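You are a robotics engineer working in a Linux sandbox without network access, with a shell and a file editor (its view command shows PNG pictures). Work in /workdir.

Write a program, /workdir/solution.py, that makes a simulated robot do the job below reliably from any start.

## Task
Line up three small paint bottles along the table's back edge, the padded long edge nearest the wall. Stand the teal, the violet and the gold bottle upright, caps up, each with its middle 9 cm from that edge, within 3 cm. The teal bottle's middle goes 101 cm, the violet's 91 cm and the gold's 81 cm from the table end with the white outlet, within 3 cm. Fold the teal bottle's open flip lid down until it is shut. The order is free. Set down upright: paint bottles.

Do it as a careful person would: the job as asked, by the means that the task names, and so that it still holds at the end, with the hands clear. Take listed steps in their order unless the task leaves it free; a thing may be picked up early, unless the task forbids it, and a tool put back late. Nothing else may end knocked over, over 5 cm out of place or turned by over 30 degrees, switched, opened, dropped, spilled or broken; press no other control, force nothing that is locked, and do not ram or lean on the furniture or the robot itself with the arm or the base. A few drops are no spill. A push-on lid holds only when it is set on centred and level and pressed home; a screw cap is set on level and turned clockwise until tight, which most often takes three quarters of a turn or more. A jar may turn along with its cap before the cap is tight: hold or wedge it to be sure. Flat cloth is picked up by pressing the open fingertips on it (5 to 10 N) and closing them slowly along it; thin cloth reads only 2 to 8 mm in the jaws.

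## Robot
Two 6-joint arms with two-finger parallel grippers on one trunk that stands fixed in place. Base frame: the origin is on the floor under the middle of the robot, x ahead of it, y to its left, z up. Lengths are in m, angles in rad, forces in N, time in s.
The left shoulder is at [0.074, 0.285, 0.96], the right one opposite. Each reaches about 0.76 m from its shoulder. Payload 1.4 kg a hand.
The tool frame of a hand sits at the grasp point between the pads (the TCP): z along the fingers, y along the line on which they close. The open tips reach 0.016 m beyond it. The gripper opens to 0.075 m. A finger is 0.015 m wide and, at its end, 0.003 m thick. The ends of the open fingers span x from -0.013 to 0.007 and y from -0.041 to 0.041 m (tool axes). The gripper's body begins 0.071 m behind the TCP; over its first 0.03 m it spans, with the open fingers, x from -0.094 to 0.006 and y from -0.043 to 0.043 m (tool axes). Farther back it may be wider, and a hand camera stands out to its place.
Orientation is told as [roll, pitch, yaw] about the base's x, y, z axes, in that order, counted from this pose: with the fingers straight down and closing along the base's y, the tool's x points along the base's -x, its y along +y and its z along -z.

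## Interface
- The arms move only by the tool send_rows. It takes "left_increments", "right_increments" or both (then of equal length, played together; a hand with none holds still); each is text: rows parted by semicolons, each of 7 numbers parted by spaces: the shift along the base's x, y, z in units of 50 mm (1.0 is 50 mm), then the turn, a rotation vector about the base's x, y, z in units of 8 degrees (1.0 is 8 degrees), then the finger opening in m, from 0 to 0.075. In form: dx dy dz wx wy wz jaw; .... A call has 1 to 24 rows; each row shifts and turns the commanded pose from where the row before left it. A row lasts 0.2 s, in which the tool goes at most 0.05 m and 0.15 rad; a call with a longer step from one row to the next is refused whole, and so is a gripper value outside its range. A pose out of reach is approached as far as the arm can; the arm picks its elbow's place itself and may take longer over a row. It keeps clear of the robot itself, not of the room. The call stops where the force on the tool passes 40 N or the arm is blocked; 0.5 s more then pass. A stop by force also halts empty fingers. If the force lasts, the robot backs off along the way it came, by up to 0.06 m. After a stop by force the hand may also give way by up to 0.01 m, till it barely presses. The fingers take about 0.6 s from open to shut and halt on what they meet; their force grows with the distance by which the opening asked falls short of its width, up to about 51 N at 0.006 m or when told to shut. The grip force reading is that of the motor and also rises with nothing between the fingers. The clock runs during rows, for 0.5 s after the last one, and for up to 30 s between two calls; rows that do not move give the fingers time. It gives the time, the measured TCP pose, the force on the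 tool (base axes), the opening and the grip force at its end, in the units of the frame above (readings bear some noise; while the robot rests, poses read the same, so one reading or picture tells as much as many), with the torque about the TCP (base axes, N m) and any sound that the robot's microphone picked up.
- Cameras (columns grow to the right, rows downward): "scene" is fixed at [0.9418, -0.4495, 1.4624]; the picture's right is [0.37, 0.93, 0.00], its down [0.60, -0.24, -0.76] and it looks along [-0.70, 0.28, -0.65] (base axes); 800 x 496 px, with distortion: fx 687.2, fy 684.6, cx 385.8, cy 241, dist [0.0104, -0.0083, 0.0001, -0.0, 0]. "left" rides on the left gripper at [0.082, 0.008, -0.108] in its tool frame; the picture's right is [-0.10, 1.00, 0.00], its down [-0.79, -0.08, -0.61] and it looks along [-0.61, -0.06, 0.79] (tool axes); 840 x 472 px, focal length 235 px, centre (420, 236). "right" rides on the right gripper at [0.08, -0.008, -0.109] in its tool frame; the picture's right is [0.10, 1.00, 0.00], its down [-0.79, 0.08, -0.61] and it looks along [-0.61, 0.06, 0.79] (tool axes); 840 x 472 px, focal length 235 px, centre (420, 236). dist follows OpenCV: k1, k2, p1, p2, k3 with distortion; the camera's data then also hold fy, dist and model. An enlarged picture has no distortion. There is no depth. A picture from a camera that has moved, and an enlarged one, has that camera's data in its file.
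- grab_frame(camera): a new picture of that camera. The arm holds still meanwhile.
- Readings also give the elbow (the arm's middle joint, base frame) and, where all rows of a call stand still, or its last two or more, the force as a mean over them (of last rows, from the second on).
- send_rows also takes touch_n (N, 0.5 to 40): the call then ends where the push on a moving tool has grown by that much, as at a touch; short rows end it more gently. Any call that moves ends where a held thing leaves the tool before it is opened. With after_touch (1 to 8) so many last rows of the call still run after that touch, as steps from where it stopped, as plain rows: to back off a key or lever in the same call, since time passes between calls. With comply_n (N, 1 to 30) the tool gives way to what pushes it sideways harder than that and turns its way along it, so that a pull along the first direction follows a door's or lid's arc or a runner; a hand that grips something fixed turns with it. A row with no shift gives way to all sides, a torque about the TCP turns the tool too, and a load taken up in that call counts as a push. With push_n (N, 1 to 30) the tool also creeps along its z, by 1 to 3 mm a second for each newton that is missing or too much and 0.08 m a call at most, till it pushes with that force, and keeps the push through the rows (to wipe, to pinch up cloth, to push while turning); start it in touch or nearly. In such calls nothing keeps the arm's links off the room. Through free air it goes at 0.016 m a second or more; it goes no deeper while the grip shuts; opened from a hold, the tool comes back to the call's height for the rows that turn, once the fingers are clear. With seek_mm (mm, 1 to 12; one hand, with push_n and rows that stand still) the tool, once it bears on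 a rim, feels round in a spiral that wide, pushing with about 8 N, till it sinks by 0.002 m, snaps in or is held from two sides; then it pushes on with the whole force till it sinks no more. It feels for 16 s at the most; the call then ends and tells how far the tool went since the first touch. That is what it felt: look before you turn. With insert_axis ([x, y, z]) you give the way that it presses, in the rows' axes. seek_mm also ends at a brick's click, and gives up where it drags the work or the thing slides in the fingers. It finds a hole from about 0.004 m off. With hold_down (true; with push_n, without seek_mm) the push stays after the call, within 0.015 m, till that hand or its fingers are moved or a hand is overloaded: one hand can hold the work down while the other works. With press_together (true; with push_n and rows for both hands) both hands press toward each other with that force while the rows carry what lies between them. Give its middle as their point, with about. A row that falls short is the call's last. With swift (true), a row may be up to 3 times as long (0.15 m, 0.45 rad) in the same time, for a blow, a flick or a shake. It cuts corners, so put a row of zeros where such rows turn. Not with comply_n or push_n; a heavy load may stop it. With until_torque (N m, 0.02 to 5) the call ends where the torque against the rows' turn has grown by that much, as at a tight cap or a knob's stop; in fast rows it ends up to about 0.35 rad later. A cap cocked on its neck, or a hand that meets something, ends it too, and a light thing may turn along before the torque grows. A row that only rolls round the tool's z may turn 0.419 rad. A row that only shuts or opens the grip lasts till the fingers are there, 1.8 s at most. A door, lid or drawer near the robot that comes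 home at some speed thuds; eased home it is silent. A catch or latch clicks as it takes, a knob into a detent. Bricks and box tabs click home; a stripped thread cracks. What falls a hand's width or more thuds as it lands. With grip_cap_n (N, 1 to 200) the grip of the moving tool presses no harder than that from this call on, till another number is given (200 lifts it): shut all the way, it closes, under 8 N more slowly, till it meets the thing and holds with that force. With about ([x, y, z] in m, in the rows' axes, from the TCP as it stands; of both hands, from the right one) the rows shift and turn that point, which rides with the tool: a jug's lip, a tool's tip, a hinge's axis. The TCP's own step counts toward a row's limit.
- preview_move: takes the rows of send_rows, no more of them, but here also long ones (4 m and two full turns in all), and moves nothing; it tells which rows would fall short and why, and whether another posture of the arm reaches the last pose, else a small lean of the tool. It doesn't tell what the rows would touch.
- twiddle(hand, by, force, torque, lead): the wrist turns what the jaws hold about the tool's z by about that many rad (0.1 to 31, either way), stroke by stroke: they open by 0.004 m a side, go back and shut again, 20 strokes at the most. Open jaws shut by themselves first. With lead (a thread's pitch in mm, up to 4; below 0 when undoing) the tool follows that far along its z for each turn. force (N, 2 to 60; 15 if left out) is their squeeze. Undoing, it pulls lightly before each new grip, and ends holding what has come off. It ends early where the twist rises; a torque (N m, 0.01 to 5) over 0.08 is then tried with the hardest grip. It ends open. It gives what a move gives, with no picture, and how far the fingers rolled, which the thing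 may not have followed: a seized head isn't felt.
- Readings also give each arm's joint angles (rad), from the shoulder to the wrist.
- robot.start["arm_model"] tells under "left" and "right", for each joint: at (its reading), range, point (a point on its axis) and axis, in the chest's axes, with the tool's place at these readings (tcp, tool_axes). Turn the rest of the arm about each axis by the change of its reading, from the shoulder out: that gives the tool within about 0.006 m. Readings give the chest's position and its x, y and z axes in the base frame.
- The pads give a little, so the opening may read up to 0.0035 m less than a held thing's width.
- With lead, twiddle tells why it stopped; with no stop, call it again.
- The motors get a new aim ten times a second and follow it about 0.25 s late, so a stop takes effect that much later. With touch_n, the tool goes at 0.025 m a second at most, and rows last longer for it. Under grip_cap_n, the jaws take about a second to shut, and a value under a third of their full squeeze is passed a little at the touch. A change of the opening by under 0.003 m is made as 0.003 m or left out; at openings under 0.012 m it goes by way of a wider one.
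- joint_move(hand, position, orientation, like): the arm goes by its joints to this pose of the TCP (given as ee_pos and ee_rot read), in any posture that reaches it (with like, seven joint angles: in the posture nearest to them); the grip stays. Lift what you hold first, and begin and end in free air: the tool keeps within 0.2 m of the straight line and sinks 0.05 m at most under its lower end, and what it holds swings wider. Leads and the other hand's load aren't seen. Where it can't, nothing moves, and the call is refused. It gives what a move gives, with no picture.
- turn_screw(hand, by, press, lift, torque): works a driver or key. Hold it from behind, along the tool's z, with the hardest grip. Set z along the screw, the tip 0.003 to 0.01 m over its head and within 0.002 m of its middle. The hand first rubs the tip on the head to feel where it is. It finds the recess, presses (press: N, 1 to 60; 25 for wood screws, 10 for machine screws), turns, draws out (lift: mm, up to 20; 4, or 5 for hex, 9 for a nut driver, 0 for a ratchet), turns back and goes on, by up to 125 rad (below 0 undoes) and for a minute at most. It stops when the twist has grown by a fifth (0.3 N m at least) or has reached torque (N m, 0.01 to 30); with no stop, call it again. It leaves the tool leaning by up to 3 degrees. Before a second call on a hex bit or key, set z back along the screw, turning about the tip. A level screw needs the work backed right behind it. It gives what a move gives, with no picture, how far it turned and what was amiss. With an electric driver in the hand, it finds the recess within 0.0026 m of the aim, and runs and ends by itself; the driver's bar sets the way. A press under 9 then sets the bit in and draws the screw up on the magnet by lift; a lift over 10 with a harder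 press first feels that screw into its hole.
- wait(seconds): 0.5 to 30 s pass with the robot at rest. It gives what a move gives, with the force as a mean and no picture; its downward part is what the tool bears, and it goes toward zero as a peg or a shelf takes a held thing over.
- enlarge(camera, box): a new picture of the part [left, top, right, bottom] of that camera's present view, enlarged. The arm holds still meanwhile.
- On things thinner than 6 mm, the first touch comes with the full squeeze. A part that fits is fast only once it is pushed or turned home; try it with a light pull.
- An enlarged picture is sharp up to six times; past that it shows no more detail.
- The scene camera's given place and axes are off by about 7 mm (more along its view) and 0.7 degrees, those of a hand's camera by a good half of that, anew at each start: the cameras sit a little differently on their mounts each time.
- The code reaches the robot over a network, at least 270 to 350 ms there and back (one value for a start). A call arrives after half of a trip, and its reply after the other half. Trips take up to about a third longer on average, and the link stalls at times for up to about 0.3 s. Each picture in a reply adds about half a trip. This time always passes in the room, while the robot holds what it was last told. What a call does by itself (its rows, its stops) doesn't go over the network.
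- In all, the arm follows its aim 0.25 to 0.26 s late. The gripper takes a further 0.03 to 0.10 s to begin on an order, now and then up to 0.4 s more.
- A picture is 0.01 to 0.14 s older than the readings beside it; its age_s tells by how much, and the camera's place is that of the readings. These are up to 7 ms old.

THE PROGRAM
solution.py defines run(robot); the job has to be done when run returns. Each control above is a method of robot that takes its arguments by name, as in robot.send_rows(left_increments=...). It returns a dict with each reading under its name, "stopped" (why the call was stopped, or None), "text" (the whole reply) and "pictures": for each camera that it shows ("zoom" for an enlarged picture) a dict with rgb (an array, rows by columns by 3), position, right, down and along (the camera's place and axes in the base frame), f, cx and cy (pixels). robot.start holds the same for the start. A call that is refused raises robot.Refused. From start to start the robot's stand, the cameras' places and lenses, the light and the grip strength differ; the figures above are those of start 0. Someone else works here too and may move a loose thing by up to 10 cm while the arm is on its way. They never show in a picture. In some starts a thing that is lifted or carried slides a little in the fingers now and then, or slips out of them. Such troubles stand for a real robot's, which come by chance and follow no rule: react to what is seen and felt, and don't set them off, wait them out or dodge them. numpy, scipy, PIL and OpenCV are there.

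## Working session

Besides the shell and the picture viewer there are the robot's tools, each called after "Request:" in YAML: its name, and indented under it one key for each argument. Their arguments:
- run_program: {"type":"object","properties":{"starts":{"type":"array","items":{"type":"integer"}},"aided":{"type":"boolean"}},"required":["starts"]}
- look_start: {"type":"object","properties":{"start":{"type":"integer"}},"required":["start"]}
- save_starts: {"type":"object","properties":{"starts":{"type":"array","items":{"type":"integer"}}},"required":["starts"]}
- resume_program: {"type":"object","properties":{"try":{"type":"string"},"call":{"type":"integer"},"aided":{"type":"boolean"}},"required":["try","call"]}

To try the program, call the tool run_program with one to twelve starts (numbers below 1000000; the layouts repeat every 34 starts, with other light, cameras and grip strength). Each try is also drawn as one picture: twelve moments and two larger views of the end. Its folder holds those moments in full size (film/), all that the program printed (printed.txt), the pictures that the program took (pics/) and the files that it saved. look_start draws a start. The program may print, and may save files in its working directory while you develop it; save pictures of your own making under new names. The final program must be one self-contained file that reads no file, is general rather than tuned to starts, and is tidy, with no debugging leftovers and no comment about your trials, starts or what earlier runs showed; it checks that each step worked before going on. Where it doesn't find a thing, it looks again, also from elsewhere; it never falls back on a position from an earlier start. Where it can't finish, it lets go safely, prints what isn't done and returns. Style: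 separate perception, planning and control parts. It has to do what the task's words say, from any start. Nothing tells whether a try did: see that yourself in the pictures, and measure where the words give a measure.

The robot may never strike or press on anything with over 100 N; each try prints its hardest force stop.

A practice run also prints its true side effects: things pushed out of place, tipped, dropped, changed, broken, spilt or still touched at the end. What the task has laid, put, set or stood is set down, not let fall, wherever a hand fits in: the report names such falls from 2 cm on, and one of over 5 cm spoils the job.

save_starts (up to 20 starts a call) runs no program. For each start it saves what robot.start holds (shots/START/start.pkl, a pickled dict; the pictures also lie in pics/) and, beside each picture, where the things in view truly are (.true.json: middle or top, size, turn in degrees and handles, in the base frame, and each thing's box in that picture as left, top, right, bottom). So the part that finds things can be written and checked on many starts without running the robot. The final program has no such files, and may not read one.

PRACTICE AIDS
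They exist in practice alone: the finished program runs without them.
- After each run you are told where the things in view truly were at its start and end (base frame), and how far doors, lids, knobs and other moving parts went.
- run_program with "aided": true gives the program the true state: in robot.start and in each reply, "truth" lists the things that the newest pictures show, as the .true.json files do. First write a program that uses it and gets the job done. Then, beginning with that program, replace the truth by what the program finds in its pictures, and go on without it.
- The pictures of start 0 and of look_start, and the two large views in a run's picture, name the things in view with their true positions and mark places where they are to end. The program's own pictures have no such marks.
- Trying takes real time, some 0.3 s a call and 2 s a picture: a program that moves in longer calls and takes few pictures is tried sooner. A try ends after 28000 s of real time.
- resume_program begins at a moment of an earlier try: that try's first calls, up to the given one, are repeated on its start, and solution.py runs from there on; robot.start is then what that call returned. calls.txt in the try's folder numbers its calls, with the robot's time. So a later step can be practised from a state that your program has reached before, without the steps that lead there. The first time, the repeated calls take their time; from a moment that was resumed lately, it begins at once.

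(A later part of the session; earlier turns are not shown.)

```bash
cd /workdir; ls runs | tail -20; wc -l src/*.py; grep -n -E "TROUBLE|press|heard|sight_held|sight_from_side|lid" runs/014_start0/log.txt | cut -c1-200 | head -80
```

```text
006_start1
007_start1
008_start0
008_start2
008_start4
008_start5
008_start6
008_start7
009_start1
010_start1
011_start1
012_start0
012_start1
012_start12
012_start5
013_start0
013_start5
014_start0
014_start5
014_start6
   76 src/00_head.py
   70 src/10_robot.py
  123 src/20_view.py
  210 src/22_bottle.py
   50 src/23_lid.py
  106 src/24_table.py
  137 src/26_survey.py
  102 src/28_eyes.py
  222 src/30_plan.py
  155 src/40_control.py
  285 src/50_job.py
 1536 total
25:#25-26 sight_held(right) -> <violet m[ 0.509 -0.1    0.779] a[-1.   -0.07  0.  ] L0.41 err[1. 3. 1.] tilt90>  [0.3s]
28:#29-30 sight_held(right) -> <violet m[ 0.353 -0.047  0.841] a[0.01 0.04 1.  ] L0.41 err[-1.  3.  4.] tilt3>  [0.4s]
42:#51-52 sight_held(right) -> <gold m[0.505 0.102 0.783] a[-1.   -0.02  0.  ] L0.52 err[-0.  5.  5.] tilt90>  [0.3s]
45:#55-56 sight_held(right) -> <gold m[0.354 0.05  0.852] a[0.02 0.01 1.  ] L0.54 err[-3.  4.  5.] tilt2>  [0.6s]
59:#76-77 sight_held(right) -> <teal m[ 0.497 -0.21   0.779] a[-1.   -0.03 -0.  ] L0.43 fold[ 0.   -0.1   0.99] err[-0.  1.  0.] tilt89>  [0.4s]
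62:#80-81 sight_held(right) -> <teal m[ 0.356 -0.15   0.841] a[-0.01  0.04  1.  ] L0.36 fold[ 0.24 -0.97  0.04] err[-0.  1.  1.] tilt2>  [0.6s]
75:#104-105 sight_held(right) -> <teal m[ 0.353 -0.145  0.81 ] a[0.01 0.   1.  ] L0.36 fold[ 0.28 -0.96 -0.  ] err[-2.  2.  0.] tilt0>  [0.3s]
78:#107-108 sight_from_side(left) -> <teal m[ 0.353 -0.148  0.814] a[0.01 0.   1.  ] L0.50 fold[ 0.28 -0.96 -0.  ] err[-1. -1.  4.] tilt0>  [0.5s]
80:#109-110 sight_from_side(left) -> <teal m[ 0.351 -0.149  0.814] a[0.01 0.   1.  ] L0.26 fold[ 0.28 -0.96 -0.  ] err[-3. -2.  4.] tilt0>  [0.4s]
82:#116 send_rows stopped: stopped in row 3 (left hand): the arm was blocked; the commanded pose is now the measured one heard: click
83:#111-116 press(30.0000) -> False left at [  0.352  -0.162   0.885 -54.854 -71.414] w0.0082 [0.0s]
85:#117-118 sight_held(right) -> <teal m[ 0.353 -0.146  0.816] a[0.01 0.   1.  ] L0.29 err[-1.  1.  6.] tilt0>  [0.4s]
89:#97-121 shut_lid TROUBLE the lid didn't snap shut
90:Trying again: the lid didn't snap shut.
99:#132-133 sight_held(right) -> <teal m[ 0.355 -0.144  0.816] a[-0. -0.  1.] L0.32 err[-1.  2.  6.] tilt1>  [0.3s]
102:#135-136 sight_from_side(left) -> <teal m[ 0.355 -0.15   0.814] a[-0. -0.  1.] L0.46 fold[ 0.57 -0.82  0.  ] err[ 0. -4.  4.] tilt1>  [0.6s]
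104:#137-138 sight_from_side(left) -> <teal m[ 0.356 -0.149  0.814] a[-0. -0.  1.] L0.25 fold[ 0.57 -0.82  0.  ] err[ 1. -4.  4.] tilt1>  [0.5s]
106:#145 send_rows stopped: stopped in row 3 (left hand): the arm was blocked; the commanded pose is now the measured one heard: None
107:#139-145 press(30.0000) -> False left at [  0.36   -0.159   0.885 -56.224 -71.134] w0.0082 [0.0s]
109:#146-147 sight_held(right) -> <teal m[ 0.355 -0.144  0.815] a[-0. -0.  1.] L0.29 err[0. 2. 5.] tilt1>  [0.3s]
113:#125-150 shut_lid TROUBLE the lid didn't snap shut
114:Trying again: the lid didn't snap shut.
123:#162-163 sight_held(right) -> <teal m[ 0.355 -0.144  0.815] a[-0. -0.  1.] L0.31 err[0. 1. 5.] tilt0>  [0.4s]
126:#165-166 sight_from_side(left) -> <teal m[ 0.355 -0.149  0.814] a[-0. -0.  1.] L0.45 fold[ 0.71 -0.71  0.  ] err[ 0. -4.  4.] tilt0>  [0.5s]
128:#167-168 sight_from_side(left) -> <teal m[ 0.354 -0.146  0.815] a[-0. -0.  1.] L0.23 fold[ 0.71 -0.71  0.  ] err[-1. -1.  5.] tilt0>  [0.6s]
130:#174 send_rows stopped: stopped in row 3 (left hand): the arm was blocked; the commanded pose is now the measured one heard: None
131:#169-174 press(30.0000) -> False left at [  0.361  -0.155   0.886 -45.207 -71.76 ] w0.0082 [0.0s]
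133:#175-176 sight_held(right) -> <teal m[ 0.355 -0.144  0.815] a[-0. -0.  1.] L0.31 err[0. 1. 5.] tilt0>  [0.3s]
137:#155-179 shut_lid TROUBLE the lid didn't snap shut
138:Trying again: the lid didn't snap shut.
147:#190-191 sight_held(right) -> <teal m[ 0.354 -0.143  0.815] a[0. 0. 1.] L0.33 err[-1.  1.  5.] tilt0>  [0.4s]
150:#193-194 sight_from_side(left) -> <teal m[ 0.353 -0.147  0.815] a[0. 0. 1.] L0.43 fold[ 0.71 -0.71  0.  ] err[-2. -3.  5.] tilt0>  [0.5s]
152:#195-196 sight_from_side(left) -> <teal m[ 0.353 -0.145  0.815] a[0. 0. 1.] L0.22 fold[ 0.71 -0.71  0.  ] err[-1. -1.  5.] tilt0>  [0.6s]
154:#203 send_rows stopped: stopped in row 3 (left hand): the arm was blocked; the commanded pose is now the measured one heard: None
155:#197-203 press(30.0000) -> False left at [  0.36   -0.154   0.886 -45.592 -71.037] w0.0082 [0.0s]
157:#204-205 sight_held(right) -> <teal m[ 0.355 -0.143  0.814] a[0.01 0.   1.  ] L0.31 err[-0.  1.  4.] tilt1>  [0.3s]
161:#183-208 shut_lid TROUBLE the lid didn't snap shut
162:Trying again: the lid didn't snap shut.
171:#219-220 sight_held(right) -> <teal m[ 0.356 -0.141  0.815] a[0. 0. 1.] L0.31 err[-0.  2.  5.] tilt1>  [0.3s]
174:#222-223 sight_from_side(left) -> <teal m[ 0.352 -0.145  0.816] a[0. 0. 1.] L0.47 fold[ 0.71 -0.71  0.  ] err[-3. -2.  6.] tilt1>  [0.6s]
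176:#224-225 sight_from_side(left) -> <teal m[ 0.355 -0.146  0.814] a[0. 0. 1.] L0.23 fold[ 0.71 -0.71  0.  ] err[-0. -3.  4.] tilt1>  [0.6s]
178:#232 send_rows stopped: stopped in row 3 (left hand): the arm was blocked; the commanded pose is now the measured one heard: None
179:#226-232 press(30.0000) -> False left at [  0.362  -0.156   0.887 -45.676 -71.469] w0.0082 [0.0s]
181:#233-234 sight_held(right) -> <teal m[ 0.355 -0.141  0.815] a[0. 0. 1.] L0.30 err[0. 2. 5.] tilt1>  [0.4s]
185:#212-237 shut_lid TROUBLE the lid didn't snap shut
186:Trying again: the lid didn't snap shut.
195:#248-249 sight_held(right) -> <teal m[ 0.354 -0.14   0.815] a[0. 0. 1.] L0.33 err[0. 2. 5.] tilt0>  [0.4s]
198:#251-252 sight_from_side(left) -> <teal m[ 0.352 -0.144  0.815] a[0. 0. 1.] L0.44 fold[ 0.71 -0.71  0.  ] err[-2. -2.  5.] tilt0>  [0.6s]
200:#253-254 sight_from_side(left) -> <teal m[ 0.353 -0.143  0.815] a[0. 0. 1.] L0.22 fold[ 0.71 -0.71  0.  ] err[-1. -1.  5.] tilt0>  [0.5s]
202:#261 send_rows stopped: stopped in row 3 (left hand): the arm was blocked; the commanded pose is now the measured one heard: None
203:#255-261 press(30.0000) -> False left at [  0.359  -0.153   0.887 -45.627 -71.148] w0.0082 [0.0s]
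205:#262-263 sight_held(right) -> <teal m[ 0.354 -0.14   0.814] a[0. 0. 1.] L0.30 err[0. 1. 4.] tilt1>  [0.4s]
209:#241-266 shut_lid TROUBLE the lid didn't snap shut
210:Trying again: the lid didn't snap shut.
219:#276-277 sight_held(right) -> <teal m[ 0.354 -0.139  0.815] a[0. 0. 1.] L0.30 err[-0.  2.  5.] tilt0>  [0.4s]
222:#279-280 sight_from_side(left) -> <teal m[ 0.352 -0.143  0.815] a[0. 0. 1.] L0.45 fold[ 0.71 -0.71  0.  ] err[-2. -2.  5.] tilt0>  [0.5s]
224:#281-282 sight_from_side(left) -> <teal m[ 0.351 -0.142  0.815] a[0. 0. 1.] L0.23 fold[ 0.71 -0.71  0.  ] err[-2. -1.  5.] tilt0>  [0.6s]
226:#289 send_rows stopped: stopped in row 3 (left hand): the arm was blocked; the commanded pose is now the measured one heard: None
227:#283-289 press(30.0000) -> False left at [  0.358  -0.151   0.888 -45.097 -71.504] w0.0082 [0.0s]
229:#290-291 sight_held(right) -> <teal m[ 0.354 -0.139  0.814] a[0. 0. 1.] L0.30 err[-0.  2.  4.] tilt0>  [0.3s]
233:#270-294 shut_lid TROUBLE the lid didn't snap shut
234:Trying again: the lid didn't snap shut.
243:#304-305 sight_held(right) -> <teal m[ 0.355 -0.138  0.815] a[0. 0. 1.] L0.32 err[1. 2. 5.] tilt1>  [0.4s]
246:#307-308 sight_from_side(left) -> <teal m[ 0.354 -0.144  0.815] a[0. 0. 1.] L0.46 fold[ 0.71 -0.71  0.  ] err[ 0. -4.  5.] tilt1>  [0.6s]
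248:#309-310 sight_from_side(left) -> <teal m[ 0.354 -0.144  0.814] a[0. 0. 1.] L0.23 fold[ 0.71 -0.71  0.  ] err[ 0. -5.  4.] tilt1>  [0.6s]
250:#317 send_rows stopped: stopped in row 3 (left hand): the arm was blocked; the commanded pose is now the measured one heard: None
251:#311-317 press(30.0000) -> False left at [  0.361  -0.153   0.886 -45.845 -71.285] w0.0082 [0.0s]
253:#318-319 sight_held(right) -> <teal m[ 0.355 -0.138  0.815] a[0. 0. 1.] L0.31 err[1. 1. 5.] tilt1>  [0.4s]
257:#298-322 shut_lid TROUBLE the lid didn't snap shut
258:Trying again: the lid didn't snap shut.
267:#332-333 sight_held(right) -> <teal m[ 0.354 -0.137  0.815] a[0.01 0.   1.  ] L0.31 err[-0.  1.  5.] tilt0>  [0.4s]
270:#335-336 sight_from_side(left) -> <teal m[ 0.352 -0.141  0.815] a[0.01 0.   1.  ] L0.44 fold[ 0.71 -0.71  0.  ] err[-2. -3.  5.] tilt0>  [0.6s]
272:#337-338 sight_from_side(left) -> <teal m[ 0.352 -0.139  0.815] a[0.01 0.   1.  ] L0.23 fold[ 0.71 -0.71  0.  ] err[-2. -1.  5.] tilt0>  [0.6s]
274:#345 send_rows stopped: stopped in row 3 (left hand): the arm was blocked; the commanded pose is now the measured one heard: None
275:#339-345 press(30.0000) -> False left at [  0.358  -0.149   0.888 -45.536 -71.576] w0.0082 [0.0s]
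277:#346-347 sight_held(right) -> <teal m[ 0.354 -0.137  0.815] a[0.01 0.   1.  ] L0.32 err[-0.  1.  5.] tilt0>  [0.3s]
281:#326-350 shut_lid TROUBLE the lid didn't snap shut
282:Trying again: the lid didn't snap shut.
291:#360-361 sight_held(right) -> <teal m[ 0.355 -0.134  0.815] a[0.01 0.   1.  ] L0.30 err[0. 3. 5.] tilt1>  [0.3s]
294:#363-364 sight_from_side(left) -> <teal m[ 0.352 -0.139  0.816] a[0.01 0.   1.  ] L0.45 fold[ 0.71 -0.71  0.  ] err[-3. -3.  6.] tilt1>  [0.6s]
```

```bash
cd /workdir; cat src/50_job.py
```

```text
# =====================================================================================
# The job
# =====================================================================================

ORDER = ("violet", "gold", "teal")      # the middle one while there is room beside it, the open one last
NEAR_ENOUGH = 0.017
MOST_ROUNDS = 22
EASY = 7.0              # the cost up to which a plan is taken without looking for another
HARDEST_PRESS = 30.0

# Poses of the left hand from which its camera sees the table, with z from its top; the right's mirror them.
LOOKOUTS = np.array([[0.25, 0.25, 0.28, 0, -24], [0.27, 0.12, 0.25, 0, -14], [0.24, 0.38, 0.30, -15, -32]])
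# The same for the way to the table's end, with x from its back edge.
TO_THE_END = np.array([[-0.11, 0.45, 0.29, 15, -34], [-0.11, 0.57, 0.28, 15, -31], [-0.11, 0.66, 0.26, 20, -28],
                       [-0.11, 0.73, 0.24, 28, -27]])


class Job:
    """Looks, plans one step, does it and looks again, until nothing is left to do."""

    def __init__(self, robot):
        start = robot.start
        self.survey = Survey({hand: Arm(start["arm_model"][hand], np.array(start["chest position"])) for hand in HANDS})
        readings = dict(start)
        self.hands = {hand: Hand(hand, robot, self.survey, readings) for hand in HANDS}
        self.eyes = Eyes(robot, self.survey, self.hands)
        self.start_pictures = start["pictures"]
        self.planner = None
        self.side = 0           # +1 where the outlet is at the left end, -1 at the right
        self.lid_open = True
        self.fold = None        # of the open lid, when last seen from near by

    def do(self):
        """Does the job, and gives back what is left undone."""
        self.measure_table()
        for _ in range(MOST_ROUNDS):
            self.look_round()
            if not self.undone():
                return []
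            try:
                if not self.next_step():
                    break
            except Trouble as trouble:
                print(f"Trying again: {trouble}.")
            self.withdraw()
        else:
            self.look_round()
        return self.undone()

    # ---- Finding out how things stand ----

    def for_side(self, hand, poses, x=0.0):
        side = 1 if hand == "left" else -1
        return shifted(poses * [1, side, 1, side, 1], np.array([x, 0, self.survey["table"]]))

    def goal(self, colour):
        return np.array([self.survey["edge"] + FROM_EDGE, self.survey["end"] - self.side * FROM_END[colour], self.survey["table"]])

    def measure_table(self):
        """Finds the table's height, its back edge and the end with the outlet."""
        views = [self.eyes.look(camera, picture=self.start_pictures[camera]) for camera in (*HANDS, "scene")]
        for lookout in (None, *LOOKOUTS[1::-1]):
            if lookout is not None:
                for name, hand in self.hands.items():
                    hand.reach(self.for_side(name, lookout), jaw=WIDEST)
                views = [self.eyes.look(hand) for hand in HANDS]
            if sum(self.eyes.note_edge(view) for view in views[:2]) or self.survey.spread("edge") < 0.1:
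                self.eyes.find_all(views, self.lid_open)
        if self.survey.spread("edge") > 0.1:
            raise Trouble("the table's back edge wasn't found")
        for view in views:
            self.eyes.note_fingertips(view)
        if not any(self.find_outlet(hand) for hand in HANDS):
            raise Trouble("the table's end with the outlet wasn't found")

    def find_outlet(self, name):
        """Takes the hand along the table to its end and back, and measures that end if it has the outlet."""
        hand, side = self.hands[name], 1 if name == "left" else -1
        way = self.for_side(name, TO_THE_END, self.survey["edge"])
        hand.reach(way[0])
        finds = []
        for pose in way[1:]:
            hand.reach(pose)
            view = self.eyes.look(name)
            self.eyes.note_edge(view)
            finds.append((view, self.eyes.find_end(view, side)))
        hand.reach(np.vstack([way[-2::-1], self.for_side(name, LOOKOUTS[0])]))
        finds = [(view, *find) for view, find in finds if find]
        outermost = min((offset for _, offset, has_outlet in finds if has_outlet), default=np.inf)
        for view, offset, _ in finds[::-1]:
            if abs(offset - outermost) < 0.025:
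                self.side = side
                self.survey.see_border(view, "end", -side * Y, offset)
        return self.side != 0

    def look_round(self):
        """Finds the bottles and the clutter, from further lookouts too if a bottle doesn't show."""
        views, bottles = [], {}
        for k, lookout in enumerate(LOOKOUTS):
            for name, hand in self.hands.items() if k else ():
                hand.move(self.for_side(name, lookout))
            views += [self.eyes.look(camera) for camera in (*HANDS, "scene")]
            bottles.update(self.eyes.find_all(views[-3:], self.lid_open))
            if len(bottles) == len(ORDER):
                break
        for name, hand in self.hands.items() if k else ():
            hand.move(self.for_side(name, LOOKOUTS[0]))
        if self.lid_open and OPEN_LID in bottles:
            bottles[OPEN_LID] = self.with_lid(bottles[OPEN_LID])
        views = [self.survey.locate(view) for view in views]
        clutter = Clutter(views, self.survey["table"], self.survey["edge"], bottles.values())
        self.planner = Planner(self.survey, self.hands, clutter, bottles)

    def with_lid(self, bottle):
        """The open bottle with the way its lid folds: as last seen, or else, lying, with the heavy lid beneath."""
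        if not bottle.standing:
            return replace(bottle, fold=UP)
        return replace(bottle, fold=self.fold)

    def in_place(self, colour):
        bottle = self.planner.bottles.get(colour)
        return bool(bottle) and bottle.standing and np.linalg.norm((bottle.middle - self.goal(colour))[:2]) < NEAR_ENOUGH

    def undone(self):
        things = [f"the {colour} bottle " + ("doesn't stand in its place" if colour in self.planner.bottles else "wasn't found")
                  for colour in ORDER if not self.in_place(colour)]
        return things + [f"the {OPEN_LID} lid isn't shut"] * self.lid_open

    # ---- Choosing the next step ----

    def next_step(self):
        """Does the next thing that can be done; says whether there was one."""
        planner, plans = self.planner, []
        for bottle in (planner.bottles[c] for c in ORDER if c in planner.bottles and not self.in_place(c)):
            plans.append(planner.stand(bottle, self.goal(bottle.colour)))
            if not bottle.standing and not (plans[-1] and plans[-1].cost < EASY):
                plans[-1] = cheapest(filter(None, [plans[-1], planner.fetch(bottle, self.goal(bottle.colour))]))
            if plans[-1] and plans[-1].cost < 2 * EASY:
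                break
        plan = cheapest(filter(None, plans))
        if not plan and self.lid_open and self.in_place(OPEN_LID):
            bottle = planner.bottles[OPEN_LID]
            folding = min(planner.foldings(bottle), default=None,
                          key=lambda way: way.cost if bottle.fold is None else way.cost_for(bottle.fold))
            if folding and (bottle.fold is None or folding.cost_for(bottle.fold) < UNFIT):
                self.shut_lid(bottle, folding)
                return True
            plan = folding and planner.stand(bottle, self.goal(OPEN_LID))
        if plan:
            self.transfer(plan)
        return bool(plan)

    # ---- Steps ----

    def travel(self, hand, pose, jaw, held=None):
        path, cost = self.planner.route(hand.name, hand.pose, pose, jaw, held)
        if cost >= UNFIT:
            raise Trouble(f"the {hand.name} hand has no clear way")
        hand.reach(path[1:], STEADY if held else BRISK, jaw)

    def grasp(self, hand, bottle, pose):
        """Takes hold of the bottle, aiming anew on the way; gives it back as it lies in the hand."""
        self.travel(hand, backed_off(pose, HOVER), OPEN_JAW)
        try:
            for distance, within in ((HOVER / 2, 0.006), (0.0, 0.002)):
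                seen = self.eyes.sight(hand.name, bottle, by_lines=distance > 0)
                if seen is None:
                    raise Trouble(f"the {bottle.colour} bottle is no longer where it was")
                swing = 0.0 if bottle.standing else wrap(heading_of(seen.axis) - heading_of(bottle.axis))
                bottle, pose = seen, grip_pose(seen, pose[3] + swing, pose[4])
                hand.reach(backed_off(pose, distance), STEADY if distance else GENTLE, within=within)
            self.survey.forget(bottle.colour)
            hand.set_jaw(0.0)
            held = hand.holds_bottle and self.eyes.sight_held(hand.name, bottle, upright=False)
            if not held or not is_like(held, bottle, 0.015, 15):
                raise Trouble(f"the {bottle.colour} bottle wasn't gripped well")
        except Trouble:
            self.let_go(hand)
            raise
        return held

    def let_go(self, hand):
        hand.set_jaw(OPEN_JAW)
        pose = hand.pose
        distance = np.clip(self.survey["table"] + 0.16 - pose[2], 0.02, HOVER)
        hand.move(backed_off(pose, distance), STEADY)

    def transfer(self, plan):
        hand, outcome = self.hands[plan.hand], plan.outcome
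        bottle = self.grasp(hand, plan.bottle, plan.grasp)
        taken = hand.pose
        try:
            hand.reach(shifted(taken, LIFT * UP), GENTLE)
            self.travel(hand, shifted(plan.release, LIFT * UP), 0.0, carried(bottle, taken, hand.pose))
            held = self.poise(hand, carried(bottle, taken, hand.pose), outcome)
            if not hand.lower(LIFT + 0.025):
                raise Trouble(f"the {bottle.colour} bottle didn't come to rest on the table")
            self.planner.bottles[bottle.colour] = outcome
            if bottle.lid_open:
                self.fold = held.fold
        except Trouble:
            self.put_back(hand, bottle, taken)
            raise
        finally:
            self.let_go(hand)

    def poise(self, hand, bottle, outcome):
        """Brings the held bottle over its place, upright if it is to stand, however it has slid in the fingers."""
        spot = np.r_[outcome.middle[:2], self.survey["table"]]
        for _ in range(4):
            colour, bottle = bottle.colour, hand.holds_bottle and self.eyes.sight_held(hand.name, bottle, outcome.standing)
            if not bottle:
                raise Trouble(f"the {colour} bottle has slipped")
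            pose = hand.pose
            lean = np.degrees(np.arcsin(bottle.axis @ level(pose[3]))) if outcome.standing else 0.0
            release = release_pose(bottle, pose, spot, pose[3], pose[4] - lean)
            if self.planner.judge(hand.name, release[None, None], OPEN_JAW, self.planner.obstacles(hand.name, colour))[0] >= UNFIT:
                raise Trouble(f"the {colour} bottle has slid too far in the fingers")
            hand.reach(shifted(release, LIFT * UP), GENTLE)
            bottle = carried(bottle, pose, hand.pose)
            if abs(lean) < 4:
                break
        return bottle

    def put_back(self, hand, bottle, taken):
        """Sets a bottle that is still held back down where it was taken."""
        if hand.holds_bottle:
            pose = hand.pose
            hand.move(self.planner.route(hand.name, pose, shifted(taken, LIFT * UP), 0.0, carried(bottle, taken, pose))[0], STEADY)
            hand.lower(LIFT + 0.025)

    def shut_lid(self, bottle, folding):
        """One hand holds the bottle where it stands; the other folds the lid down and presses it home."""
        holder, presser = self.hands[folding.holder], self.hands[folding.presser]
        bottle = self.grasp(holder, bottle, folding.hold)
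        try:
            self.fold = bottle.fold
            if bottle.fold is None:
                bottle = replace(bottle, fold=level(folding.heading))
            if folding.cost_for(bottle.fold) >= UNFIT:
                raise Trouble("the lid's hinge faces another way")
            clicked = self.fold_and_press(presser, bottle, folding)
            seen = self.eyes.sight_held(holder.name, bottle, upright=False)
            if not clicked or (seen and seen.fold is not None):
                raise Trouble("the lid didn't snap shut")
            self.lid_open = False
        finally:
            self.withdraw([presser.name])
            self.let_go(holder)

    def fold_and_press(self, hand, bottle, folding):
        def path():
            return folding_path(bottle, bottle.fold, folding.heading, folding.pitch)

        self.travel(hand, path()[0], PRESSING_JAW)
        try:
            hand.reach(path()[1] + [0, 0, 0.012, 0, 0], STEADY)
            for legs in (slice(1, 4), slice(3, 5)):
                bottle = self.eyes.sight_from_side(hand.name, bottle)
                if bottle is None:
                    raise Trouble("the held bottle doesn't show from the side")
                hand.reach(path()[legs], GENTLE / 2)
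            return hand.press(HARDEST_PRESS)
        finally:
            pose = hand.pose
            back = -level(pose[3])
            hand.move([shifted(pose, 0.012 * UP), shifted(pose, 0.07 * back + 0.02 * UP), shifted(pose, 0.09 * back + 0.09 * UP)], STEADY)

    def withdraw(self, names=HANDS):
        """Takes the hands back to their lookouts by the clearest way."""
        for name in names:
            hand, lookout = self.hands[name], self.for_side(name, LOOKOUTS[0])
            for _ in range(2):
                if np.linalg.norm(hand.pose[:3] - lookout[:3]) > 0.03:
                    hand.move(self.planner.route(name, hand.pose, lookout, hand.jaw)[0][1:])


def run(robot):
    try:
        undone = Job(robot).do()
    except Trouble as trouble:
        undone = [f"all of it, since {trouble}"]
    print("Not done: " + "; ".join(undone) + "." if undone else "Done: the three bottles stand in line, and the lid is shut.")
```

```bash
cd /workdir; cat src/00_head.py src/40_control.py
```

```text
"""Stands the teal, violet and gold paint bottles along the table's back edge and shuts the teal lid.

Parts: geometry and robot model, perception, planning, control, and the job itself.
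Lengths are in m, forces in N, angles in rad unless a name or a comment says degrees.
"""
import copy
import itertools
from dataclasses import dataclass, replace
from functools import cached_property

import cv2
import numpy as np
from scipy import ndimage
from scipy.spatial.transform import Rotation

# The job: how far each bottle stands from the back edge and from the end with the outlet.
FROM_EDGE = 0.09
FROM_END = {"gold": 0.81, "violet": 0.91, "teal": 1.01}
OPEN_LID = "teal"

# The bottle, by height over its foot.
RADIUS = 0.016
MIDDLE = 0.048
CAP_RADIUS = 0.0127
HINGE_HEIGHT = 0.098
LENGTH = 0.103

HANDS = ("left", "right")
X, Y, UP = np.eye(3)


# =====================================================================================
# Geometry
# =====================================================================================

def turn(vector):
    """Rotation matrix (or matrices) of a rotation vector."""
    return Rotation.from_rotvec(vector).as_matrix()


def turn_vector(matrix):
    return Rotation.from_matrix(matrix).as_rotvec()


def unit(v):
    return v / np.maximum(np.linalg.norm(v, axis=-1, keepdims=True), 1e-9)


def level(heading):
    """Level unit vector(s) of a heading in degrees."""
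    a = np.radians(heading)
    return np.stack([np.cos(a), np.sin(a), np.zeros_like(a)], -1)


def heading_of(v):
    return np.degrees(np.arctan2(v[..., 1], v[..., 0]))


def wrap(degrees):
    return (degrees + 180.0) % 360.0 - 180.0


def nearest_rotation(matrix):
    u, _, vt = np.linalg.svd(matrix)
    return u @ vt


FINGERS_DOWN = np.diag([-1.0, 1.0, -1.0])


def posture(heading, pitch):
    """Tool axes, from degrees. Pitch 0 is fingers down; below 0 they point toward the heading
    with the camera beneath them, above 0 away from it with the camera above them."""
    ahead, pitch = level(heading), np.radians(pitch)[..., None]
    x, z = -np.cos(pitch) * ahead + np.sin(pitch) * UP, -np.sin(pitch) * ahead - np.cos(pitch) * UP
    return np.stack([x, np.cross(z, x), z], -1)


# =====================================================================================
# Control
# =====================================================================================

ROW_SHIFT, ROW_TURN, MOST_ROWS = 0.05, np.radians(8), 24
BRISK, STEADY, GENTLE = 0.03, 0.016, 0.008      # m a row
STIFFNESS = np.array([80.0, 80.0, 80.0, 10.0, 10.0, 10.0])      # N m a rad, of each joint


class Trouble(Exception):
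    """A step didn't work as meant."""


class Hand:
    """Moves one hand through true poses: x, y, z, then heading and pitch in degrees."""

    def __init__(self, name, robot, survey, readings):
        self.name, self.robot, self.survey = name, robot, survey
        self.readings = readings        # shared by both hands
        self.jaw = min(self.read("grip_width"), WIDEST)
        self.clicked = False

    def read(self, key):
        return self.readings[f"{self.name}_{key}"]

    @property
    def angles(self):
        return np.array(self.read("joint angles"))[JOINTS]

    @property
    def read_tool(self):
        axes = Rotation.from_euler("xyz", self.read("ee_rot")).as_matrix() @ FINGERS_DOWN
        return np.array(self.read("ee_pos")), axes

    @property
    def true_angles(self):
        return self.angles + self.survey[self.name + " joints"]

    @property
    def pose(self):
        place, axes = self.read_tool
        error = self.survey.tool_error(self.name, self.angles)
        axes = turn(error[3:]) @ axes
        heading = wrap(heading_of(axes[:, 1]) - 90)
        pitch = np.degrees(np.arctan2(-axes[:, 2] @ level(heading), -axes[2, 2]))
        return np.r_[place + error[:3], heading, pitch]

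    def send(self, shifts, turns):
        """Plays the steps as rows; says whether they all ran."""
        rows = np.hstack([shifts / ROW_SHIFT, turns / ROW_TURN, np.full((len(shifts), 1), self.jaw)])
        for part in np.array_split(rows, -(-len(rows) // MOST_ROWS)):
            text = ";".join(" ".join(f"{number:.5f}" for number in row) for row in part)
            try:
                reply = self.robot.send_rows(**{self.name + "_increments": text})
            except self.robot.Refused:
                return False
            self.readings.update(reply)
            self.clicked |= "click" in str(reply.get("heard"))
            if reply["stopped"]:
                return False
        return True

    def steps_through(self, poses, speed):
        """Steps that take the read pose from where it is through the readings that go with the poses."""
        path = [self.pose]
        path[0][3] = poses[0, 3] + wrap(path[0][3] - poses[0, 3])
        for pose in poses:
            change = pose - path[-1]
            count = max(np.linalg.norm(change[:3]) / speed, np.hypot(*change[3:]) / min(6.5, 400 * speed), 1)
            path.extend(np.linspace(path[-1], pose, int(np.ceil(count)) + 1)[1:])
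        arm, angles, places, orientations = self.survey.true_arm(self.name), self.true_angles[None], [], []
        for pose in path:
            axes = posture(*pose[3:])
            angles, _ = arm.inverse(pose[None, :3], axes[None], angles)
            error = self.survey.tool_error(self.name, angles[0] - self.survey[self.name + " joints"])
            places.append(pose[:3] - error[:3])
            orientations.append(turn(-error[3:]) @ axes)
        place, axes = self.read_tool
        fade = np.clip(1 - np.arange(len(path)) / min(4, len(path) - 1), 0, 1)[:, None]
        places = places + fade * (place - places[0])
        orientations = turn(fade * turn_vector(axes @ orientations[0].T)) @ np.array(orientations)
        turns = turn_vector(orientations[1:] @ orientations[:-1].transpose(0, 2, 1))
        parts = np.int32(np.linalg.norm(turns, axis=1) / 0.14) + 1
        return (np.repeat(steps / parts[:, None], parts, axis=0) for steps in (np.diff(places, axis=0), turns))

    def move(self, poses, speed=BRISK, jaw=None):
        """Goes through the poses; says whether it got to the last one unhindered."""
        poses = np.atleast_2d(poses)
        self.jaw = self.jaw if jaw is None else jaw
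        return self.send(*self.steps_through(poses, speed)) and np.linalg.norm(self.pose[:3] - poses[-1, :3]) < 0.025

    def reach(self, poses, speed=BRISK, jaw=None, within=0.025):
        """Goes through the poses, and makes up for what the soft joints leave of the way to the last."""
        poses = np.atleast_2d(poses)
        done = self.move(poses, speed, jaw)
        for _ in range(2):
            if done and np.linalg.norm(self.pose[:3] - poses[-1, :3]) > within:
                done = self.move(poses[-1], GENTLE)
        if not done:
            raise Trouble(f"the {self.name} hand was stopped on its way")

    def set_jaw(self, jaw):
        self.jaw = jaw
        self.send(np.zeros((3, 3)), np.zeros((3, 3)))

    @property
    def holds_bottle(self):
        return self.jaw == 0 and abs(self.read("grip_width") - (2 * RADIUS - 0.0005)) < 0.0035

    def lower(self, deepest):
        """Lowers the held bottle until the table takes it over: the hand no longer follows. Says whether it did."""
        step, lag = 0.006, 0.0
        for _ in range(int(deepest / step) + 3):
            height = self.read_tool[0][2]
            if not self.send(np.outer([0.5, 0.5, 0], -step * UP), np.zeros((3, 3))):
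                return False
            sunk = height - self.read_tool[0][2]
            lag += step - sunk
            if sunk < 0.4 * step and lag > 0.008:
                return self.send(np.outer([1, 0], (lag - 0.004) * UP), np.zeros((2, 3)))
        return False

    def press(self, hardest):
        """Presses the fingers' end straight down, ever harder, until something clicks.

        The joints are springs: the aim that gives a force lies where the arm would be bent to by it.
        """
        arm, angles = self.survey.arms[self.name], self.angles[None]
        (place,), (axes,), _, _ = arm.forward(angles)
        bend = -UP @ arm.jacobian(angles, (place + axes @ FINGERTIP)[None])[0, :3] / STIFFNESS
        start, aim, trim = self.read_tool[0], (place, axes), np.zeros(3)

        def bear(force, rows):
            nonlocal aim
            (to_place,), (to_axes,), _, _ = arm.forward(angles + force * bend)
            shift, twist = to_place + trim - aim[0], turn_vector(to_axes @ aim[1].T)
            aim, shares = (to_place + trim, to_axes), np.r_[np.full(rows, 1 / rows), 0]
            return self.send(np.outer(shares, shift), np.outer(shares, twist))

        self.clicked = False
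        for force in np.arange(2.0, hardest + 1, 2.0):
            if not bear(force, 2):
                return False
            drift = self.read_tool[0] - start
            trim[:2] -= 0.8 * drift[:2]
            if self.clicked or drift[2] < -0.016 or np.linalg.norm(drift[:2]) > 0.012:
                break
        trim *= 0.5
        for force in np.arange(force - 4, 0, -4.0):
            bear(force, 2)
        trim[:] = 0
        bear(0.0, 3)
        return self.clicked
```

```bash
cd /workdir; cat src/30_plan.py
```

```text
# =====================================================================================
# Planning
# =====================================================================================
# A pose of a hand is x, y, z, then heading and pitch in degrees; a path is a row of poses.

GRIP_OFFSET = 0.008     # the grasp point lies this far from the bottle's middle toward its cap
OPEN_JAW, PRESSING_JAW = 0.06, 0.008
HOVER, LIFT = 0.11, 0.022
LYING_PITCH, STANDING_PITCH = -40.0, 50.0   # a quarter turn apart, both with the hand clear of the table
HEADINGS = np.arange(-175.0, 180.0, 10.0)
UNFIT = 100.0           # the cost of a path that collides or is out of reach


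def shifted(pose, shift):
    return pose + np.concatenate([shift, np.zeros_like(shift[..., :2])], -1)


def backed_off(pose, distance):
    """The pose moved up and back along the fingers."""
    return shifted(pose, distance * unit(UP - posture(pose[..., 3], pose[..., 4])[..., 2]))


def grip_pose(bottle, heading, pitch):
    over_table = 0.0 if bottle.standing else 0.0025
    return np.r_[bottle.middle + GRIP_OFFSET * bottle.axis + over_table * UP, heading, pitch]


def carried(bottle, start, end):
    """The held bottle once the hand has gone from one pose to the other."""
    rotation = posture(*end[3:]) @ posture(*start[3:]).T
    return replace(bottle, middle=end[:3] + rotation @ (bottle.middle - start[:3]), axis=rotation @ bottle.axis,
                   fold=None if bottle.fold is None else rotation @ bottle.fold)


def release_pose(bottle, grasp, spot, heading, pitch):
    """The pose in which the bottle, held in the grasp, rests on this spot of the table."""
    turned = carried(bottle, grasp, np.array([0, 0, 0, heading, pitch]))
    return np.r_[spot + rest_height(turned.axis) * UP - turned.middle, heading, pitch]


def folding_path(bottle, fold, heading, pitch):
    """Poses in which the shut fingers' end comes down behind the lid, folds it over and rests on its tab."""
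    hinge, ahead = bottle.crown - CAP_RADIUS * fold, level(heading)
    tab = hinge + 0.031 * fold
    tips = [hinge - 0.06 * ahead + 0.09 * UP, hinge - 0.04 * ahead + 0.006 * UP, hinge - 0.012 * ahead + 0.015 * UP,
            tab + 0.015 * UP, tab + 0.003 * UP]
    return np.array([np.r_[tip - posture(heading, pitch) @ FINGERTIP, heading, pitch] for tip in tips])


def placed(balls, poses):
    """Balls given in the tool's frame, with the tool at these poses."""
    axes = posture(poses[..., 3], poses[..., 4])
    centres = poses[..., None, :3] + balls[:, :3] @ np.swapaxes(axes, -1, -2)
    return np.concatenate([centres, np.broadcast_to(balls[:, 3:], centres.shape[:-1] + (1,))], -1)


def gaps_between(balls, others):
    """For each of the balls, the gap to the nearest of the others."""
    squares = (balls[..., :3] ** 2).sum(-1)[..., None] + (others[:, :3] ** 2).sum(1) - 2 * balls[..., :3] @ others[:, :3].T
    return (np.sqrt(np.maximum(squares, 0)) - others[:, 3]).min(-1) - balls[..., 3]


def tightness(gaps):
    """The cost of a path from the gaps at its poses."""
    squeeze = ramp(gaps, 0.04, 0.0) ** 2
    return 3 * squeeze.max(-1) + 3 * squeeze.mean(-1) + UNFIT * (1 - gaps.min(-1) / 0.02) * (gaps.min(-1) < 0.003)


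@dataclass(frozen=True)
class Transfer:
    """One hand takes a bottle up and sets it down."""
    cost: float
    hand: str
    bottle: Bottle
    grasp: np.ndarray
    release: np.ndarray

    @property
    def outcome(self):
        return carried(self.bottle, self.grasp, self.release)


@dataclass(frozen=True)
class Folding:
    """One hand holds the standing bottle, and the other comes at its lid in this posture."""
    cost: float
    holder: str
    hold: np.ndarray
    presser: str
    heading: float
    pitch: float

    def cost_for(self, fold):
        askew = abs(wrap(heading_of(fold) - self.heading))
        return self.cost + (askew / 22) ** 2 + UNFIT * (askew > 36)


def cheapest(plans):
    return min(plans, key=lambda plan: plan.cost, default=None)


class Planner:
    """Chooses hands, grasps and paths for the table as last seen."""

    def __init__(self, survey, hands, clutter, bottles):
        self.survey, self.hands, self.clutter, self.bottles = survey, hands, clutter, bottles

    def obstacles(self, hand, without=None):
        """Balls for the other hand and the bottles; a lying one may be brushed."""
        other = self.hands[other_than(hand)]
        bottles = [bottle.balls - [0, 0, 0, 0 if bottle.standing else 0.008]
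                   for colour, bottle in self.bottles.items() if colour != without]
        return np.vstack([placed(hand_balls(other.jaw), other.pose), *bottles])

    def judge(self, hand, paths, jaw, obstacles, load=np.zeros((0, 4))):
        """A cost for each path, from how near it comes to things and to the joints' limits."""
        arm, axes = self.survey.true_arm(hand), posture(paths[..., 3], paths[..., 4])
        angles, room = np.tile(self.hands[hand].true_angles, (len(paths), 1)), np.inf
        for k in range(paths.shape[1]):
            angles, free = arm.inverse(paths[:, k, :3], axes[:, k], angles, rounds=10 if k else 40)
            room = np.minimum(room, free)
        balls = placed(np.vstack([hand_balls(jaw), load]), paths)
        gaps = np.minimum(self.clutter.distance(balls[..., :3]) - balls[..., 3], gaps_between(balls, obstacles))
        over_table = np.maximum(balls[..., 2] - self.survey["table"], self.survey["edge"] - balls[..., 0]) - balls[..., 3]
        body = slice(4, len(hand_balls(jaw)))       # the fingers' ends and the load are meant to reach the table
        gaps = np.minimum(gaps.min(-1), over_table[..., body].min(-1) + 0.005)
        return tightness(gaps) + 2 * ramp(room, 0.35, 0.0) ** 2 + UNFIT * (room < 0.04)

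    def route(self, hand, start, end, jaw, held=None):
        """The best path and its cost. held is the bottle in the hand, as it is at the start."""
        t = np.linspace(0, 1, 15)
        paces = [t, ramp(t, 0, 0.6), ramp(t, 0.4, 1)]
        arch = np.minimum(1, 4 * np.minimum(t, 1 - t))
        shapes = list(itertools.product(paces, paces, paces, (0.0, 0.04, 0.11)))
        paths = np.array([start + np.c_[way, way, t, heading, pitch] * (end - start) + np.outer(rise * arch, [0, 0, 1, 0, 0])
                          for way, heading, pitch, rise in shapes])
        load = np.zeros((0, 4))
        if held:
            load = np.c_[(held.balls[:, :3] - start[:3]) @ posture(*start[3:]), held.balls[:, 3]]
            lowest = placed(load, paths)[..., 2].min(-1) - RADIUS - self.survey["table"]
            paths[..., 2] += np.maximum(LIFT - lowest, 0) * arch
        cost = self.judge(hand, paths, 2 * RADIUS if held else jaw, self.obstacles(hand, held and held.colour), load)
        cost += [rise * (12 if held else 4) + 0.05 * sum(pace is not t for pace in paces) for *paces, rise in shapes]
        return paths[np.argmin(cost)], cost.min()

    def open_ways(self, hand, poses, colour, most):
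        """The best few of the poses for the open hand to come to and leave, with their costs."""
        paths = np.stack([backed_off(np.array(poses), distance) for distance in np.linspace(0, HOVER, 6)], 1)
        cost = self.judge(hand, paths, OPEN_JAW, self.obstacles(hand, colour))
        return [(cost[k], poses[k]) for k in np.argsort(cost)[:most] if cost[k] < UNFIT]

    def link(self, hand, bottle, pairs, tries=4):
        """Transfers for the most promising of these costs, grasps and releases."""
        for cost, grasp, release in sorted(pairs, key=lambda pair: pair[0])[:tries]:
            start, end = shifted(grasp, LIFT * UP), shifted(release, LIFT * UP)
            _, carrying = self.route(hand, start, end, 0.0, carried(bottle, grasp, start))
            if carrying < UNFIT:
                yield Transfer(cost + carrying, hand, bottle, grasp, release)

    def stand(self, bottle, spot):
        """The best transfer that stands the bottle on the spot, with an open lid turned to where it can be shut."""
        foldings = self.foldings(replace(bottle, middle=spot + MIDDLE * UP, axis=UP)) if bottle.fold is not None else []

        def lid_cost(grasp, release):
            fold = carried(bottle, grasp, release).fold
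            return min((folding.cost + abs(wrap(heading_of(fold) - folding.heading)) / 12 for folding in foldings), default=0)

        plans = []
        if bottle.standing:
            grips = [(itertools.product(HEADINGS, [pitch]), pitch) for pitch in (STANDING_PITCH, -STANDING_PITCH)]
        else:
            grips = [([(heading_of(-bottle.axis), LYING_PITCH)], STANDING_PITCH)]
        for postures, pitch in grips:
            poses = [grip_pose(bottle, *way) for way in postures]
            for hand in HANDS:
                pairs = []
                for taking, grasp in self.open_ways(hand, poses, bottle.colour, 5):
                    releases = [release_pose(bottle, grasp, spot, heading, pitch) for heading in HEADINGS]
                    pairs += [(taking + leaving + abs(release[3] - grasp[3]) / 200 + lid_cost(grasp, release), grasp, release)
                              for leaving, release in self.open_ways(hand, releases, bottle.colour, 12)]
                plans += self.link(hand, bottle, pairs)
        return cheapest(plans)

    def fetch(self, bottle, spot):
        """A transfer that lays a lying bottle where it can well be taken to be stood on the spot."""
        along = heading_of(-bottle.axis)
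        poses = [grip_pose(bottle, wrap(along + flip), pitch) for flip in (0, 180) for pitch in (10, -10, -25, -40)]
        layings = [(np.array([self.survey["edge"] + x, spot[1] + y, spot[2]]), heading) for x in (0.15, 0.21)
                   for y in np.arange(-0.12, 0.13, 0.04) for heading in (-35, 0, 35)]
        lying = [replace(bottle, middle=place + RADIUS * UP, axis=-level(heading)) for place, heading in layings]
        next_grasps = [grip_pose(laid, heading, LYING_PITCH) for laid, (_, heading) in zip(lying, layings)]
        promising = sorted((cost, next(k for k, pose in enumerate(next_grasps) if pose is grasp))
                           for hand in HANDS for cost, grasp in self.open_ways(hand, next_grasps, bottle.colour, 8))
        sequels = {k: self.stand(replace(lying[k], fold=None), spot) for _, k in promising}
        plans = []
        for hand in HANDS:
            pairs = []
            for taking, grasp in self.open_ways(hand, poses, bottle.colour, 3):
                for k in (k for k, sequel in sequels.items() if sequel):
                    place, heading = layings[k]
                    release = release_pose(bottle, grasp, place, wrap(grasp[3] + heading - along), grasp[4])
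                    pairs += [(taking + leaving + sequels[k].cost, grasp, release)
                              for leaving, _ in self.open_ways(hand, [release], bottle.colour, 1)]
            plans += self.link(hand, bottle, pairs)
        return cheapest(plans)

    def foldings(self, bottle):
        """The ways in which both hands can get at the standing bottle's lid."""
        found = []
        postures = list(itertools.product(HEADINGS, (-62.0, -70.0)))
        paths = np.array([folding_path(bottle, level(heading), heading, pitch) for heading, pitch in postures])
        for holder in HANDS:
            presser = other_than(holder)
            pressing = self.judge(presser, paths, PRESSING_JAW, self.obstacles(presser, bottle.colour))
            holds = [grip_pose(bottle, heading, STANDING_PITCH) for heading in HEADINGS]
            for holding, hold in self.open_ways(holder, holds, bottle.colour, 5):
                gaps = gaps_between(placed(hand_balls(PRESSING_JAW), paths), placed(hand_balls(2 * RADIUS), hold))
                costs = holding + pressing + tightness(gaps.min(-1))
                found += [Folding(cost, holder, hold, presser, *way) for cost, way in zip(costs, postures) if cost < UNFIT]
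        return found
```

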